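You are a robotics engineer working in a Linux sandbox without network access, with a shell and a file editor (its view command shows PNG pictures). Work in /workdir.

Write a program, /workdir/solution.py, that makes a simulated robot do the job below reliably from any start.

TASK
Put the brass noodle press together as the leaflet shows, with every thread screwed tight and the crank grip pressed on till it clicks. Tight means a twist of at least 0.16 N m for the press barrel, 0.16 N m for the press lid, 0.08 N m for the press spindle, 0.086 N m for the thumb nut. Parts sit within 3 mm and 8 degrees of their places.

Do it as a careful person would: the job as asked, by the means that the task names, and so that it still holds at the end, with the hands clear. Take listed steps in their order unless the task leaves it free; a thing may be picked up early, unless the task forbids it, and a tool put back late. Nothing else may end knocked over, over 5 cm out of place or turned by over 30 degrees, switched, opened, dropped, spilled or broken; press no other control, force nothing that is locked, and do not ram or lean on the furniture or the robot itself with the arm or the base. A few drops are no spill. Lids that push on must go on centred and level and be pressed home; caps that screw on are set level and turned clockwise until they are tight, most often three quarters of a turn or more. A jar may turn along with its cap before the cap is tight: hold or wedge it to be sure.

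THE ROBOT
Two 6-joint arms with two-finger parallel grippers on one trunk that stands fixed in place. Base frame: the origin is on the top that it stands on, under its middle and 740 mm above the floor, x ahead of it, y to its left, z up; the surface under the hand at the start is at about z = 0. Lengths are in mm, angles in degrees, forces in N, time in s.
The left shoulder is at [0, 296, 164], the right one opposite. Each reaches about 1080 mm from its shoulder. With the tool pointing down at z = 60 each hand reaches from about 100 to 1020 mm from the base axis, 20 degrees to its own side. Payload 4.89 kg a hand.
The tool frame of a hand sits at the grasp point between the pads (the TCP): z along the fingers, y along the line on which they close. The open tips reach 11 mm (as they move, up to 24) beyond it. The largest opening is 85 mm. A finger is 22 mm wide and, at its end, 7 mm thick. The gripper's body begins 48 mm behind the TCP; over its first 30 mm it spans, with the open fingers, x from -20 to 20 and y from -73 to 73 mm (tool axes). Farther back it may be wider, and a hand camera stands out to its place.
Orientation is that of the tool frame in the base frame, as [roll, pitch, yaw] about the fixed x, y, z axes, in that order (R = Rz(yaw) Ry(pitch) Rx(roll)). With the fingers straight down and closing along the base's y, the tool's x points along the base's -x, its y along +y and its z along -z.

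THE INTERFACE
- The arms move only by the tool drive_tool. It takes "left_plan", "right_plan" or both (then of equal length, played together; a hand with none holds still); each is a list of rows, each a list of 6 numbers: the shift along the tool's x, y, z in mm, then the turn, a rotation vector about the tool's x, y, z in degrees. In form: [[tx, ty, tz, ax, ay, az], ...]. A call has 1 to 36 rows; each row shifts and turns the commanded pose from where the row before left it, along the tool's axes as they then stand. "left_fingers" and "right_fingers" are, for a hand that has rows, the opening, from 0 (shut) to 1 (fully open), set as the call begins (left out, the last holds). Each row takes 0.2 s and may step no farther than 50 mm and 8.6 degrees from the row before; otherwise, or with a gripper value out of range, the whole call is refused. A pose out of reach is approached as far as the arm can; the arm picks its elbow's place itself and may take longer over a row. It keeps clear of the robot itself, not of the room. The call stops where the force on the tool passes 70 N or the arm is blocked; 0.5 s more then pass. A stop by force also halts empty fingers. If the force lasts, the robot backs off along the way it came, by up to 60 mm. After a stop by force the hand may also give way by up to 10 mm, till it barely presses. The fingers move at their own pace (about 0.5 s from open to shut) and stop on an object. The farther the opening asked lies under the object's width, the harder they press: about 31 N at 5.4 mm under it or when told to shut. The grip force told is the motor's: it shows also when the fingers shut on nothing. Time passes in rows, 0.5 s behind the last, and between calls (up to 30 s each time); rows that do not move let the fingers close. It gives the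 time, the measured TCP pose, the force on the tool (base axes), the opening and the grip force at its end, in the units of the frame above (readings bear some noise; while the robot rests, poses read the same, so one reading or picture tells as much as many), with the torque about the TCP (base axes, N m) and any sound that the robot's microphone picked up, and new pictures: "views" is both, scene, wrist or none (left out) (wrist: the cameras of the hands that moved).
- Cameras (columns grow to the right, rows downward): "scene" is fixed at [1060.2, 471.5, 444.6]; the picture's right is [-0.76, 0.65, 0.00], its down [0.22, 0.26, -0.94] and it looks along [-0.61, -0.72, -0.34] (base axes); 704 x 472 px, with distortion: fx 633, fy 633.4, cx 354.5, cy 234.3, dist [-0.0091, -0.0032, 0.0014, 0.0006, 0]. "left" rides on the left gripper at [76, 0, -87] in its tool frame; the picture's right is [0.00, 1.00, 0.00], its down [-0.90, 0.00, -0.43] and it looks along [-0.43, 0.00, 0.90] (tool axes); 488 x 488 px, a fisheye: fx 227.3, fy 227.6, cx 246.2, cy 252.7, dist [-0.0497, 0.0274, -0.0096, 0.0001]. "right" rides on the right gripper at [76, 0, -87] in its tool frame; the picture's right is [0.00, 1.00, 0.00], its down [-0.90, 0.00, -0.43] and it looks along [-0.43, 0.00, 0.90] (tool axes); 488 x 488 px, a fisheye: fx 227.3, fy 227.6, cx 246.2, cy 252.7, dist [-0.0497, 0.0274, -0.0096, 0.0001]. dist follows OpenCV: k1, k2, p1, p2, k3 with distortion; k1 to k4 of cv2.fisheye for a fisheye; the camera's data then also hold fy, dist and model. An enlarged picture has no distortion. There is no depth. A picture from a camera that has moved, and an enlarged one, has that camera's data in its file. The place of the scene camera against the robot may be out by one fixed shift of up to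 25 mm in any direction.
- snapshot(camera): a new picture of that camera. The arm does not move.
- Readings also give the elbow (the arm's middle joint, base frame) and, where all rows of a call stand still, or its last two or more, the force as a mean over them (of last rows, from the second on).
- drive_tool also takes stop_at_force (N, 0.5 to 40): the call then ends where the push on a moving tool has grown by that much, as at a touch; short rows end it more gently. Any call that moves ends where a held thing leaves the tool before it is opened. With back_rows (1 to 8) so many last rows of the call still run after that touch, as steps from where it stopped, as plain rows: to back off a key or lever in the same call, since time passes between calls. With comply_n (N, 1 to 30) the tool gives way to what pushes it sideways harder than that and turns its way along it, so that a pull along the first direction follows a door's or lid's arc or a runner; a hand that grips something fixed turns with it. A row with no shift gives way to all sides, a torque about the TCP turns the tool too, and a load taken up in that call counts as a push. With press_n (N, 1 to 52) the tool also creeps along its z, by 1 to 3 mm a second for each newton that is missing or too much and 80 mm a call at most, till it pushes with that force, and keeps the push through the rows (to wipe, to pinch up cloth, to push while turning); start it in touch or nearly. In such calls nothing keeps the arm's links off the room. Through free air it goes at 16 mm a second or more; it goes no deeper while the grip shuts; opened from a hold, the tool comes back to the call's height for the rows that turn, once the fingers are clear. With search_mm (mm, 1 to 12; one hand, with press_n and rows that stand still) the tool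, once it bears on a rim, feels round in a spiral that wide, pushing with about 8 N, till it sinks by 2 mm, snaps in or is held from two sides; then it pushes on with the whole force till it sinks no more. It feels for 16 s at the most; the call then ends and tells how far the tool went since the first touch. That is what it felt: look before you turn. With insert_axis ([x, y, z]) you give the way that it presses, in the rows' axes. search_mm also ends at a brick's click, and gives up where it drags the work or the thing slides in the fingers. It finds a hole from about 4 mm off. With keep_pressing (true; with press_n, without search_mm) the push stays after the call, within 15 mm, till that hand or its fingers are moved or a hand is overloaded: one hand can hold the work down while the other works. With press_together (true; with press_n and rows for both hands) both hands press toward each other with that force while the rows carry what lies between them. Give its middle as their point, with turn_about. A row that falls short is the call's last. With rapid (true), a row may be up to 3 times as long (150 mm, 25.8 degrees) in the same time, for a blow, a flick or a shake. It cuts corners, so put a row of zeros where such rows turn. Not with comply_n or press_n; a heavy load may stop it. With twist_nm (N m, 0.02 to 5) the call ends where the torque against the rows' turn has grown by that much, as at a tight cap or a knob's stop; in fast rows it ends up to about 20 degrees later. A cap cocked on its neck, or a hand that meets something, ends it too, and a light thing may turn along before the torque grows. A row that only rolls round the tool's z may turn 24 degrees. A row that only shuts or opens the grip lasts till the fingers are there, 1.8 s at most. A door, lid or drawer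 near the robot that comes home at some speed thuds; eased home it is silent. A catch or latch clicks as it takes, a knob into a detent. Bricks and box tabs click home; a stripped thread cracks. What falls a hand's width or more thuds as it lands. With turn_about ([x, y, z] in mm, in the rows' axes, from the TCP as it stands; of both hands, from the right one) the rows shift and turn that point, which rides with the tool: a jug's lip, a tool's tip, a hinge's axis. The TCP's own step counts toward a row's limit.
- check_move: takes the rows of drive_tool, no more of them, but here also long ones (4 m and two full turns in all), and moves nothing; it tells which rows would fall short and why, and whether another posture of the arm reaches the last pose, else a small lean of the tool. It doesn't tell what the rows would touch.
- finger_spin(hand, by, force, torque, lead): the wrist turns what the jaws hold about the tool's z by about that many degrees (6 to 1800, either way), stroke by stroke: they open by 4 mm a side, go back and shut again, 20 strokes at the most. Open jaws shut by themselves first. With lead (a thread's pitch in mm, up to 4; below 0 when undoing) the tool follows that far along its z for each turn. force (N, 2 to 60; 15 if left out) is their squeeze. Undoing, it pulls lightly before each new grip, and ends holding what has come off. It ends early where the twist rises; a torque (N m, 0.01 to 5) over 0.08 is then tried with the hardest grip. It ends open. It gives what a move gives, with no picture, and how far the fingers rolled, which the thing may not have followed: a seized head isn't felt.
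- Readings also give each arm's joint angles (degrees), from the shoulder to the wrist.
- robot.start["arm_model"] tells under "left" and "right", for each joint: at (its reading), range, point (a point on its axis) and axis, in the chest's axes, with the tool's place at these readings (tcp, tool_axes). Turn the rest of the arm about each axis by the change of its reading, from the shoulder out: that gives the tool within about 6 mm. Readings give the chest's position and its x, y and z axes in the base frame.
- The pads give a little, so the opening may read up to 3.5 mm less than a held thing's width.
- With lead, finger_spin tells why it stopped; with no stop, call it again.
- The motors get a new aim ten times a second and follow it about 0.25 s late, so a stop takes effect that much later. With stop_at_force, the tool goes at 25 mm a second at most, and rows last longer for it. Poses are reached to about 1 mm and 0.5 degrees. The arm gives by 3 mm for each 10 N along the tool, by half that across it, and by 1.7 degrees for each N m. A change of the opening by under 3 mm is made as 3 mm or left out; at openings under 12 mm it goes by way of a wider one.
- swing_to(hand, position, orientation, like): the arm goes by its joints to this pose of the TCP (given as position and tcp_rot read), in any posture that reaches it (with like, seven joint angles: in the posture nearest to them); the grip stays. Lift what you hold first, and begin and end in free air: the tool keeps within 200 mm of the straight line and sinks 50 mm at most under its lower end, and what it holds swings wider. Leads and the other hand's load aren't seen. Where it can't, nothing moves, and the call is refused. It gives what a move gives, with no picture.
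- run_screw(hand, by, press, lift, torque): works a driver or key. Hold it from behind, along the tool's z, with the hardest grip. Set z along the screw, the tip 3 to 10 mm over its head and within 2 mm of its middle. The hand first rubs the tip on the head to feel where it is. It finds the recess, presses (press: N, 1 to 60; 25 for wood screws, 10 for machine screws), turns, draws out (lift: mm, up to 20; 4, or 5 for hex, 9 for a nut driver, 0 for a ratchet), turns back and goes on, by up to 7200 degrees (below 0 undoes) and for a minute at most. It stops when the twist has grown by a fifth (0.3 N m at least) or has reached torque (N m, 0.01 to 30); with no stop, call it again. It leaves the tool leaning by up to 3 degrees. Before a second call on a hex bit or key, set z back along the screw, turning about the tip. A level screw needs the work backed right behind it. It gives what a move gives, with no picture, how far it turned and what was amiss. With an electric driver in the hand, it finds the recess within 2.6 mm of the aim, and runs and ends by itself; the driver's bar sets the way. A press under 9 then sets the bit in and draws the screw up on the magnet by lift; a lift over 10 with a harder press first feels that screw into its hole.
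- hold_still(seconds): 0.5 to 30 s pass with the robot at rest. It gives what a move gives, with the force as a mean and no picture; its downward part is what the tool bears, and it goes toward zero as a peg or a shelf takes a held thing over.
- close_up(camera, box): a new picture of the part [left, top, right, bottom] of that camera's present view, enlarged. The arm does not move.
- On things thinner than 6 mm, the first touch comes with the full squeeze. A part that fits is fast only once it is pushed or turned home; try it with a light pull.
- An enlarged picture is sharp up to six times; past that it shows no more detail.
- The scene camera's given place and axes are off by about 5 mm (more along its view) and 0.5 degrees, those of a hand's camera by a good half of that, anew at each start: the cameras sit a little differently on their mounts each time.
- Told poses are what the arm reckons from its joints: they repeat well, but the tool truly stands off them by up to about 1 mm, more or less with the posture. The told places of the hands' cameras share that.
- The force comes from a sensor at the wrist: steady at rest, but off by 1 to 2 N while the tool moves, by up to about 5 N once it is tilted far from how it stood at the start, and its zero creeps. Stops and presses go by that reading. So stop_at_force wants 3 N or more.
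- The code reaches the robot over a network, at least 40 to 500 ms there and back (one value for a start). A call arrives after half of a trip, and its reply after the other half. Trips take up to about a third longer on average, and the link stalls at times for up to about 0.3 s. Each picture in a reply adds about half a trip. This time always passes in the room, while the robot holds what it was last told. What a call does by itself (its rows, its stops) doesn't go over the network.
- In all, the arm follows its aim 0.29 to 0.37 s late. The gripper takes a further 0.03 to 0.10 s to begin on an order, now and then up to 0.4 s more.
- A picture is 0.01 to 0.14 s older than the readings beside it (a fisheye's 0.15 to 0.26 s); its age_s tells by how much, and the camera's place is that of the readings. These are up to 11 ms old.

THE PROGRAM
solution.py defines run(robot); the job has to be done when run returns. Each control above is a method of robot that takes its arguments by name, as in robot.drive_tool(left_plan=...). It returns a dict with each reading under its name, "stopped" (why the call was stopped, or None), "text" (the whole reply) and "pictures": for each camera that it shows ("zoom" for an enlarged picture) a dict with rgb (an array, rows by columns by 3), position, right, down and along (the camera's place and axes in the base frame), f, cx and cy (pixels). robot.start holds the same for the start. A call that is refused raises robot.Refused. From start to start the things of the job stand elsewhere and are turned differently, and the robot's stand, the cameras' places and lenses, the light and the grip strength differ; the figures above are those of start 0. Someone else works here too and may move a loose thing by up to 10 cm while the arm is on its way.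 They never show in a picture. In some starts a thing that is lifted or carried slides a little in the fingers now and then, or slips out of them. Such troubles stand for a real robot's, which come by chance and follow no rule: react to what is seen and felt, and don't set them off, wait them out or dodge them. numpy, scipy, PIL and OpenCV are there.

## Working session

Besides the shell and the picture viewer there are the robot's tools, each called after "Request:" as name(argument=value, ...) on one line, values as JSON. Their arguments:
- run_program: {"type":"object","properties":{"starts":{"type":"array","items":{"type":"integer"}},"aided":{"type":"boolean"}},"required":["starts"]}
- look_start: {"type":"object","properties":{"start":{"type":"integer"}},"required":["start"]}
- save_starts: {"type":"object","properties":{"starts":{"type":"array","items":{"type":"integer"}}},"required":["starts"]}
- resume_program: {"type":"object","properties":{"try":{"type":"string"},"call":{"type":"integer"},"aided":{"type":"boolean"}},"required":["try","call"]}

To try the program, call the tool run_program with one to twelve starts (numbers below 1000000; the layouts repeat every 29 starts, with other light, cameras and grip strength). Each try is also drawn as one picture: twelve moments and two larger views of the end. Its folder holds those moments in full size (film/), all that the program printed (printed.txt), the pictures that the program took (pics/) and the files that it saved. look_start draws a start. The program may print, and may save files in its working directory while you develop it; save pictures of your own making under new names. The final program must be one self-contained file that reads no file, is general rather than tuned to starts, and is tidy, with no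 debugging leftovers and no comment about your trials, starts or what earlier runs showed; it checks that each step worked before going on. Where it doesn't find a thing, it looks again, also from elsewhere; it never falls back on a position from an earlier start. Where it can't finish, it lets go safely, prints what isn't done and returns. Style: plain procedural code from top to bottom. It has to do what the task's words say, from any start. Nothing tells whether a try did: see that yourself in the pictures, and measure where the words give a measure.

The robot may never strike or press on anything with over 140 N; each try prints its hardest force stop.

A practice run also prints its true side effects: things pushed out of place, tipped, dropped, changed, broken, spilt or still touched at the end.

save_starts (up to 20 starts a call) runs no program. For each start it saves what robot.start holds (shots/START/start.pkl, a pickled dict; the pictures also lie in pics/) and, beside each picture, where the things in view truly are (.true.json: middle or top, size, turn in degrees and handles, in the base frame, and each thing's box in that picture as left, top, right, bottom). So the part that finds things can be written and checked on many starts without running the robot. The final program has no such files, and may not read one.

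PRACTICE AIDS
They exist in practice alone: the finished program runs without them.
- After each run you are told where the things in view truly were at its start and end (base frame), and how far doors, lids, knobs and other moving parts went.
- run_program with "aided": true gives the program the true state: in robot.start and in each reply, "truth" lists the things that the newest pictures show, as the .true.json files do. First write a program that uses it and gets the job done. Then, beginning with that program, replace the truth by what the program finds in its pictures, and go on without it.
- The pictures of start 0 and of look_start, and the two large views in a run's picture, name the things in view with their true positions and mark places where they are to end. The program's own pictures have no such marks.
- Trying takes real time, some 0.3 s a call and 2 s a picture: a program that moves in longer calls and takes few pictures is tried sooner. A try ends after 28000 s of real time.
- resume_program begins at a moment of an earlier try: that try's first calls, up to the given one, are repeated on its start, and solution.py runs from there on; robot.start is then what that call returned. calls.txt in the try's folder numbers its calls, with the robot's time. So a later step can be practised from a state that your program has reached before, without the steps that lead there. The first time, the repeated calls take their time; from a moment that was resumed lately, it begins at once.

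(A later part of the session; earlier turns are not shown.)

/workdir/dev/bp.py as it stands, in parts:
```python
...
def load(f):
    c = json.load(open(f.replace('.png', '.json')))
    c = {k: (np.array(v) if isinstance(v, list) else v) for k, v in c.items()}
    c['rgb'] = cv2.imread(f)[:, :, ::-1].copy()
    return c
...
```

```bash
cd /workdir && ls && ls dev runs && cat dev/base.py && cat dev/e9.py && cat dev/bp.py dev/mont.py
```

```text
dev
pics
runs
shots
solution.py
start0
tmp
dev:
base.py
bp.py
e1.py
e2.py
e3.py
e4.py
e5.py
e6.py
e7.py
e8.py
e9.py
mont.py

runs:
002_start0
004_start0
005_start0
006_start0
007_start0
008_start0
009_start0
010_start0
011_start0
012_start0
013_start1
013_start12
013_start3
013_start8
import numpy as np, cv2, pickle, time
from scipy.spatial.transform import Rotation as Rot

S = {}
def note(r):
    S.update({k: v for k, v in r.items() if k != 'pictures'})
    return r
def pose(hand):
    return np.array(S[hand + '_position'], float), Rot.from_euler('xyz', S[hand + '_tcp_rot'], degrees=True).as_matrix()
def down(yaw=0.0):
    return Rot.from_euler('xyz', [180, 0, 180 + yaw], degrees=True).as_matrix()
def rows_between(p0, R0, p1, R1, step=40.0, turn=8.0):
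    rv = Rot.from_matrix(R0.T @ R1).as_rotvec()
    n = int(max(1, np.ceil(np.linalg.norm(p1 - p0) / step), np.ceil(np.degrees(np.linalg.norm(rv)) / turn)))
    rows = []
    for i in range(n):
        R = R0 @ Rot.from_rotvec(rv * i / n).as_matrix()
        rows.append([float(v) for v in np.r_[R.T @ (p1 - p0) / n, np.degrees(rv) / n]])
    return rows
def drive(robot, hand, rows, fingers=None, **kw):
    for i in range(0, len(rows), 36):
        a = {hand + '_plan': rows[i:i + 36]}
        if fingers is not None: a[hand + '_fingers'] = float(fingers)
        r = note(robot.drive_tool(**a, **kw))
        if r['stopped']: break
    return r
def move(robot, hand, p, R=None, step=40.0, turn=8.0, **kw):
    p0, R0 = pose(hand)
    return drive(robot, hand, rows_between(p0, R0, np.array(p, float), R0 if R is None else R, step, turn), **kw)
def brief(tag, r, hand):
    print(tag, 't', r['t'], 'p', r[hand + '_position'], 'rot', r[hand + '_tcp_rot'], 'F', r[hand + '_wrist_force'], 'T', r[hand + '_wrist_torque'], 'w', r[hand + '_width'], 'gf', r[hand + '_gripper_force'], 'j6', r[hand + '_joint angles'][6])
    extra = [l for l in r['text'].split('\n') if not l.startswith(('t:', 'left_', 'right_', 'chest')) and 'joints allow' not in l]
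    if extra: print('     ', extra)
def truth(name):
    for t in S['truth']:
        if name in t['name']: return t
def fish_px(cam, P):
    d = np.asarray(P, float) - np.array(cam['position'])
    x, y, z = d @ np.array(cam['right']), d @ np.array(cam['down']), d @ np.array(cam['along'])
    rr = np.hypot(x, y) + 1e-9
    th = np.arctan2(rr, z)
    k = cam['dist']
    td = th * (1 + k[0] * th**2 + k[1] * th**4 + k[2] * th**6 + k[3] * th**8)
    return np.array([cam['cx'] + cam['f'] * td * x / rr, cam['cy'] + cam['fy'] * td * y / rr]).T

def zoom_at(robot, camname, cam, c, radius):
    u, v = fish_px(cam, c)
    half = max(41, 227 * radius / np.linalg.norm(c - cam['position']))
    return robot.close_up(camera=camname, box=[int(np.clip(x, 0, 488)) for x in (u - half, v - half, u + half, v + half)])
def scene_zoom(robot, c, radius):
    cam = robot.start['pictures'].get('scene') or robot.snapshot(camera='scene')['pictures']['scene']
    d = np.array(c) - cam['position']
    z = d @ cam['along']
    u, v = cam['cx'] + cam['f'] * (d @ cam['right']) / z, cam['cy'] + cam['f'] * (d @ cam['down']) / z
    h = cam['f'] * radius / z
    return note(robot.close_up(camera='scene', box=[int(np.clip(u - 1.5 * h, 0, 704)), int(np.clip(v - h, 0, 472)), int(np.clip(u + 1.5 * h, 0, 704)), int(np.clip(v + h, 0, 472))]))
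def tip(w):
    return float(np.interp(w, [0, 10, 25, 40, 55, 70, 85], [24, 24.2, 23.8, 22.4, 19.8, 16.2, 10.9]))
def show_truth(*names):
    for n in names:
        t = truth(n)
        print('   TRUE', t and (t['name'], t['centre'], t['yaw'], t['tilt'], t['foot_top_z']))
def aided_pick(robot, name, tipz, w, yaw=0, hand='right', hi=170):
    for attempt in range(2):
        note(robot.snapshot(camera='scene'))
        t = truth(name); c = np.array(t['centre']); foot, top = t['foot_top_z']
        R = down(yaw)
        p, _ = pose(hand)
        move(robot, hand, [p[0], p[1], max(hi, p[2])])
        move(robot, hand, [c[0], c[1], max(hi, p[2])], R, fingers=min(1, (w + 20) / 85))
        move(robot, hand, [c[0], c[1], top + 30], R)
        r = move(robot, hand, [c[0], c[1], foot + tipz + tip(w)], R, stop_at_force=6)
        r = drive(robot, hand, [[0] * 6] * 4, fingers=0)
        brief(name + ' shut', r, hand)
        if r[hand + '_width'] > 5: break
    pg, Rg = pose(hand)
    move(robot, hand, [c[0], c[1], hi], R)
    return pg - [c[0], c[1], foot]
def aided_set(robot, name, off, xy, z0, z1, yaw=0, hand='right', force=4):
    p, _ = pose(hand)
    move(robot, hand, [xy[0] + off[0], xy[1] + off[1], p[2]], down(yaw))
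    move(robot, hand, np.r_[xy, z0] + off, down(yaw))
    r = move(robot, hand, np.r_[xy, z0] + off, down(yaw))
    brief(name + ' over', r, hand)
    r = move(robot, hand, np.r_[xy, z1] + off, down(yaw), step=1.5, stop_at_force=force)
    brief(name + ' touch', r, hand)
    print('   foot at', pose(hand)[0] - off)
def strokes(robot, name, w, pitch, n, twist, hand='right', deg=240, zoom=None):
    for i in range(n):
        k = int(deg / 24)
        r = drive(robot, hand, [[0, 0, pitch * 24 / 360, 0, 0, 24]] * k, fingers=0, twist_nm=twist)
        brief('stroke', r, hand)
        note(robot.snapshot(camera='scene')) if zoom is None else scene_zoom(robot, zoom, 45)
        show_truth(name)
        if r['stopped']: return
        drive(robot, hand, [[0] * 6], fingers=(w + 8) / 85)
        drive(robot, hand, [[0, 0, 0, 0, 0, -24]] * k)
        r = drive(robot, hand, [[0] * 6], fingers=0)
        brief('regrip', r, hand)
def keep(store, tag, r, key):
    c = dict(r['pictures'][key]); c['tag'] = tag; c['truth'] = r.get('truth')
    c['state'] = {k: v for k, v in S.items() if k.startswith(('left_', 'right_'))}
    store.append(c)
    return c
def run(robot):
    note(robot.start)
    store = []
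    T = {t['name']: t for t in S['truth']}
    hand = 'right'
    move(robot, 'left', [450, 420, 350], down())
    b = T['tambi press work board']; a = np.radians(b['yaw'])
    ex = np.array([np.cos(a), np.sin(a), 0]); ey = np.array([-np.sin(a), np.cos(a), 0]); by = b['yaw'] - 90
    c = np.array(b['centre'][:2] + [0])
    for u in (-250, -85, 85, 250):
        move(robot, hand, c + u * ex - 70 * ey + [0, 0, 270], down(by))
        cam = keep(store, 'survey', note(robot.snapshot(camera=hand)), hand)
        keep(store, 'surveyzoom', note(robot.close_up(camera=hand, box=[126, 45, 366, 285])), 'zoom')
    A = np.array(T['press stand']['centre'][:2])
    for z, yaw in ((200, 0), (200, 120), (112, 120), (112, 0), (112, -120), (200, -120)):
        move(robot, hand, np.r_[A, z], down(yaw), turn=8.5)
        p, R = pose(hand)
        cam = dict(cam, position=p + R @ [76, 0, -87], right=R @ [0, 1, 0], down=R @ [-0.9, 0, -0.43], along=R @ [-0.43, 0, 0.9])
        keep(store, 'stand', note(zoom_at(robot, hand, cam, np.r_[A, 64], 52)), 'zoom')
    pickle.dump(store, open('store.pkl', 'wb'))
    move(robot, hand, np.r_[A, 200], down())
    for tag, rows, n in (('still', [[0] * 6], 2), ('x+0.2', [[0.2, 0, 0, 0, 0, 0]], 5), ('z+1', [[0, 0, 1, 0, 0, 0]], 5), ('z+10', [[0, 0, 10, 0, 0, 0]], 4), ('z-10x', [[0, 0, -1, 0, 0, 0]] * 10, 4), ('rz5', [[0, 0, 0, 0, 0, 5]], 4), ('rx.2', [[0, 0, 0, 0.2, 0, 0]], 3)):
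        for i in range(n):
            r = drive(robot, hand, rows)
            print(tag, r['t'], r['right_position'], r['right_tcp_rot'], r['right_wrist_force'], r['right_wrist_torque'])
import json, numpy as np, cv2
def load(f):
    c = json.load(open(f.replace('.png', '.json')))
    c = {k: (np.array(v) if isinstance(v, list) else v) for k, v in c.items()}
    c['rgb'] = cv2.imread(f)[:, :, ::-1].copy()
    return c
def proj(c, P):
    d = np.asarray(P, float) - c['position']
    z = d @ c['along']
    return np.stack([c['cx'] + c['f'] * (d @ c['right']) / z, c['cy'] + c['f'] * (d @ c['down']) / z], -1)
def ortho(c, centre, half, res=0.1, ex=(1, 0, 0), ey=(0, 1, 0)):
    a = np.arange(-half[0], half[0], res); b = np.arange(-half[1], half[1], res)
    P = np.array(centre, float) + a[None, :, None] * np.array(ex) + b[:, None, None] * np.array(ey)
    uv = proj(c, P).astype(np.float32)
    im = cv2.remap(c['rgb'], uv[..., 0], uv[..., 1], cv2.INTER_CUBIC)[:, :, ::-1].copy()
    for x in np.arange(-100, 100, 5):
        i = int(round((x + half[0]) / res)); j = int(round((x + half[1]) / res))
        if 0 <= i < im.shape[1]: im[::6, i] = (255, 0, 255) if x else (0, 0, 255); cv2.putText(im, str(x), (i, 10), 0, 0.35, (255, 0, 0), 1)
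        if 0 <= j < im.shape[0]: im[j, ::6] = (255, 0, 255) if x else (0, 0, 255); cv2.putText(im, str(x), (0, j), 0, 0.35, (255, 0, 0), 1)
    return im
import sys, cv2, numpy as np
out, cols, size = sys.argv[1], int(sys.argv[2]), int(sys.argv[3])
ims = []
for f in sys.argv[4:]:
    im = cv2.imread(f)
    s = size / max(im.shape[:2])
    im = cv2.resize(im, None, fx=s, fy=s, interpolation=cv2.INTER_AREA if s < 1 else cv2.INTER_CUBIC)
    cv2.putText(im, f.split('/')[-1][:-4], (4, 14), 0, 0.5, (255, 0, 255), 1)
    ims.append(im)
h = max(i.shape[0] for i in ims); w = max(i.shape[1] for i in ims)
ims = [cv2.copyMakeBorder(i, 0, h - i.shape[0], 0, w - i.shape[1], 0) for i in ims]
while len(ims) % cols: ims.append(ims[0] * 0)
cv2.imwrite(out, np.vstack([np.hstack(ims[i:i + cols]) for i in range(0, len(ims), cols)]))
```

```bash
cd /workdir && cat > /tmp/v.py <<'E'
import pickle, cv2, numpy as np
for s in (1,3,8,12):
    st = pickle.load(open(f'runs/013_start{s}/store.pkl','rb'))
    ims=[c['rgb'][:,:,::-1] for c in st if c['tag']=='survey']
    zs=[c['rgb'][:,:,::-1] for c in st if c['tag']=='surveyzoom']
    cv2.imwrite(f'tmp/sv{s}.png', np.vstack([np.hstack(ims),np.hstack(zs)]))
    ims=[c['rgb'][:,:,::-1] for c in st if c['tag']=='stand']
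    cv2.imwrite(f'tmp/st{s}.png', np.vstack([np.hstack(ims[:3]),np.hstack(ims[3:])]))
    if s==1:
        for c in st[:2]: print({k:v for k,v in c.items() if k not in('rgb','truth','state')})
        for t in st[0]['truth']: print(t)
E
python3 /tmp/v.py
```

```text
{'position': array([ 548. , -409.7,  355.4]), 'right': array([-0.e+00,  1.e+00,  5.e-04]), 'down': array([ 9.031e-01, -1.000e-04,  4.296e-01]), 'along': array([ 4.296e-01,  5.000e-04, -9.031e-01]), 'f': 227.3, 'cx': 246.2, 'cy': 252.7, 'fy': 227.6, 'dist': array([-0.0497,  0.0274, -0.0096,  0.0001]), 'model': 'fisheye', 'age_s': 0.193, 'tag': 'survey'}
{'position': array([ 547.8, -409.7,  355.4]), 'right': array([1.e-04, 1.e+00, 4.e-04]), 'down': array([ 9.027e-01, -2.000e-04,  4.305e-01]), 'along': array([ 4.305e-01,  3.000e-04, -9.027e-01]), 'f': 251.5, 'cx': 244.4, 'cy': 434.6, 'age_s': 0.17, 'tag': 'surveyzoom'}
{'name': 'noodle die', 'centre': [552.0, -29.0, 20.0], 'size': [46.0, 46.0, 16.0], 'yaw': 73.0, 'tilt': 0, 'foot_top_z': [12.0, 28.0]}
{'name': 'press piston', 'centre': [567.0, -265.0, 42.0], 'size': [46.0, 46.0, 60.0], 'yaw': 93.0, 'tilt': 0, 'foot_top_z': [12.0, 73.0]}
{'name': 'press crank', 'centre': [635.0, 31.0, 36.0], 'size': [85.0, 18.0, 31.0], 'yaw': 90.0, 'tilt': 0, 'foot_top_z': [20.0, 51.0]}
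{'name': 'press barrel', 'centre': [432.0, -442.0, 55.0], 'size': [64.0, 64.0, 85.0], 'yaw': 79.0, 'tilt': 0, 'foot_top_z': [12.0, 97.0]}
{'name': 'press lid', 'centre': [569.0, -491.0, 26.0], 'size': [60.0, 60.0, 28.0], 'yaw': 97.0, 'tilt': 0, 'foot_top_z': [12.0, 40.0]}
{'name': 'press spindle', 'centre': [620.0, -276.0, 42.0], 'size': [26.0, 26.0, 60.0], 'yaw': -27.0, 'tilt': 0, 'foot_top_z': [12.0, 72.0]}
{'name': 'thumb nut', 'centre': [567.0, 50.0, 20.0], 'size': [26.0, 25.0, 16.0], 'yaw': -69.0, 'tilt': 0, 'foot_top_z': [12.0, 28.0]}
{'name': 'crank grip', 'centre': [509.0, 42.0, 32.0], 'size': [23.0, 23.0, 40.0], 'yaw': -95.0, 'tilt': 0, 'foot_top_z': [12.0, 52.0]}
{'name': 'press stand', 'centre': [565.0, -160.0, 40.0], 'size': [120.0, 120.0, 56.0], 'yaw': 90.0, 'tilt': 0, 'foot_top_z': [12.0, 68.0]}
{'name': 'tambi press work board', 'centre': [555.0, -160.0, 20.0], 'size': [720.0, 340.0, 40.0], 'yaw': 90.0, 'tilt': 0, 'foot_top_z': [0.0, 40.0]}
```

View /workdir/tmp/sv1.png

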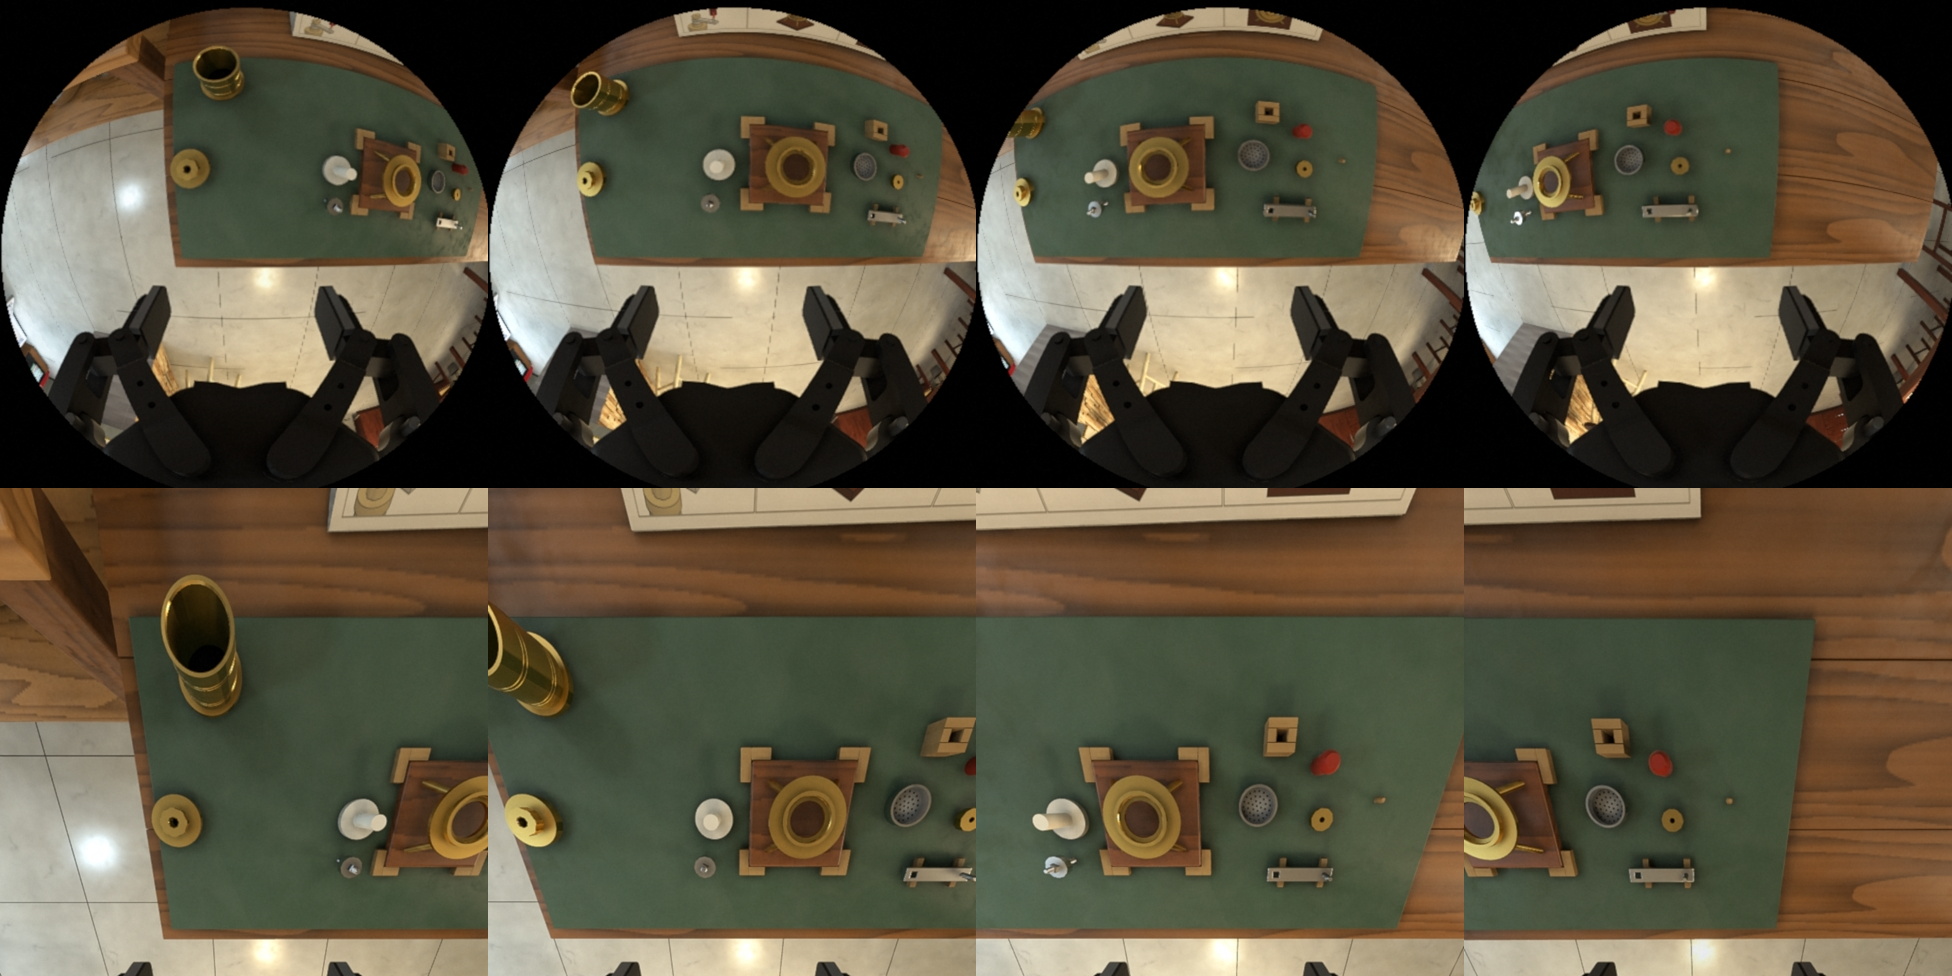

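View /workdir/tmp/st1.png

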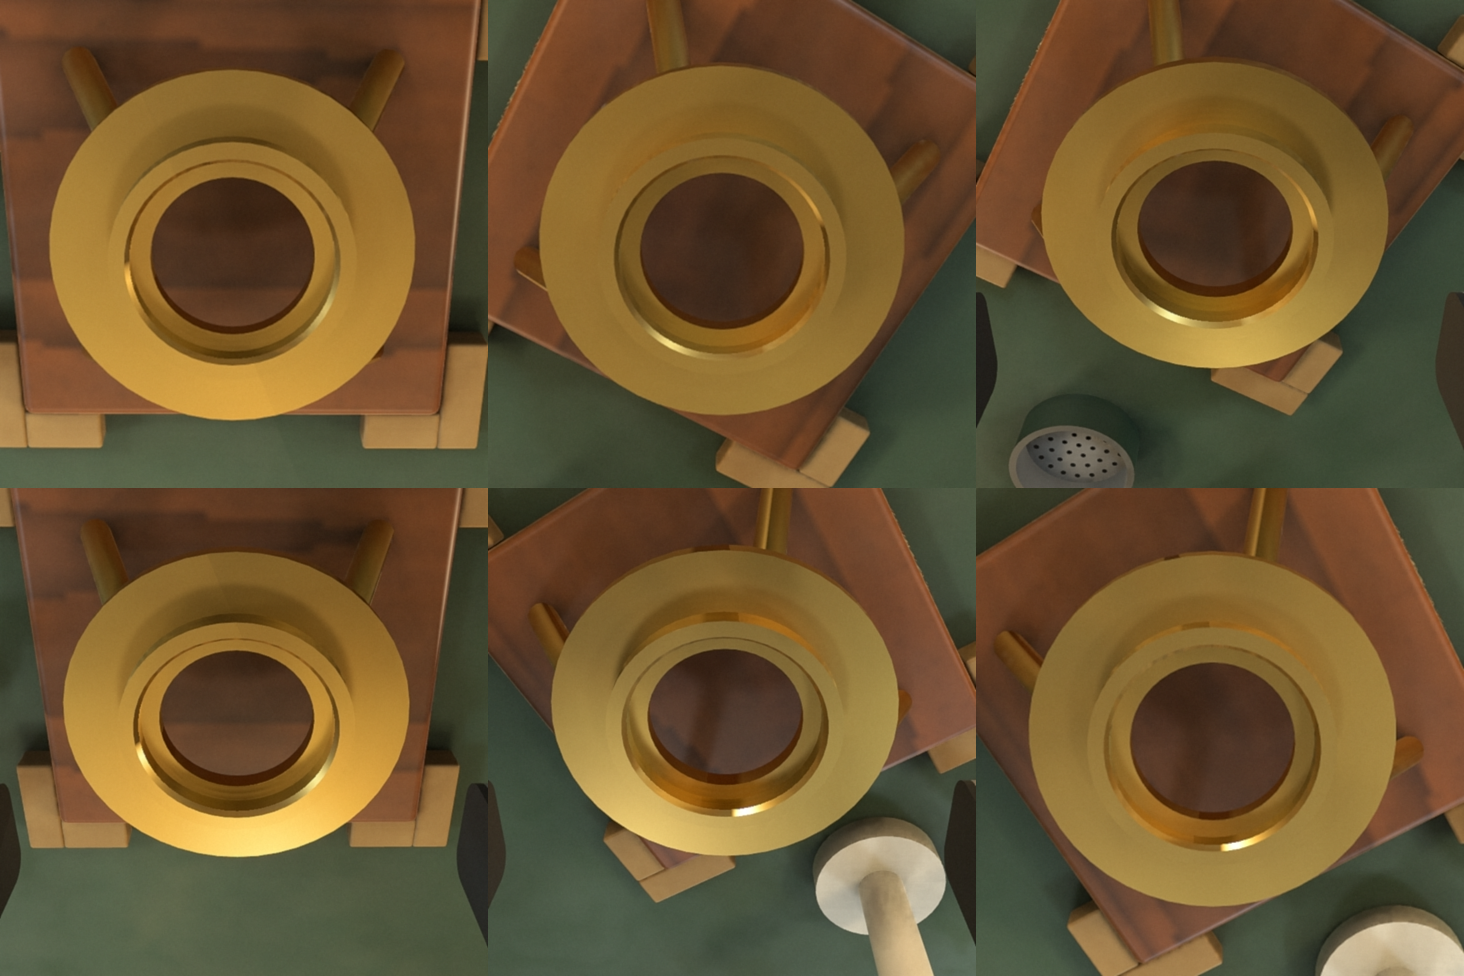

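```bash
cd /workdir && cat > /tmp/v.py <<'E'
import pickle, cv2, numpy as np
rows=[]
for s in (3,8,12):
    st = pickle.load(open(f'runs/013_start{s}/store.pkl','rb'))
    ims=[c['rgb'][:300,:,::-1] for c in st if c['tag']=='survey']
    rows.append(np.hstack(ims))
cv2.imwrite('tmp/a.png', np.vstack(rows))
E
python3 /tmp/v.py; python3 dev/mont.py tmp/b.png 6 320 $(for i in $(seq 0 19) $(seq 29 38); do ls shots/$i/pics/*scene.png; done)
```

```text
(no output)
```

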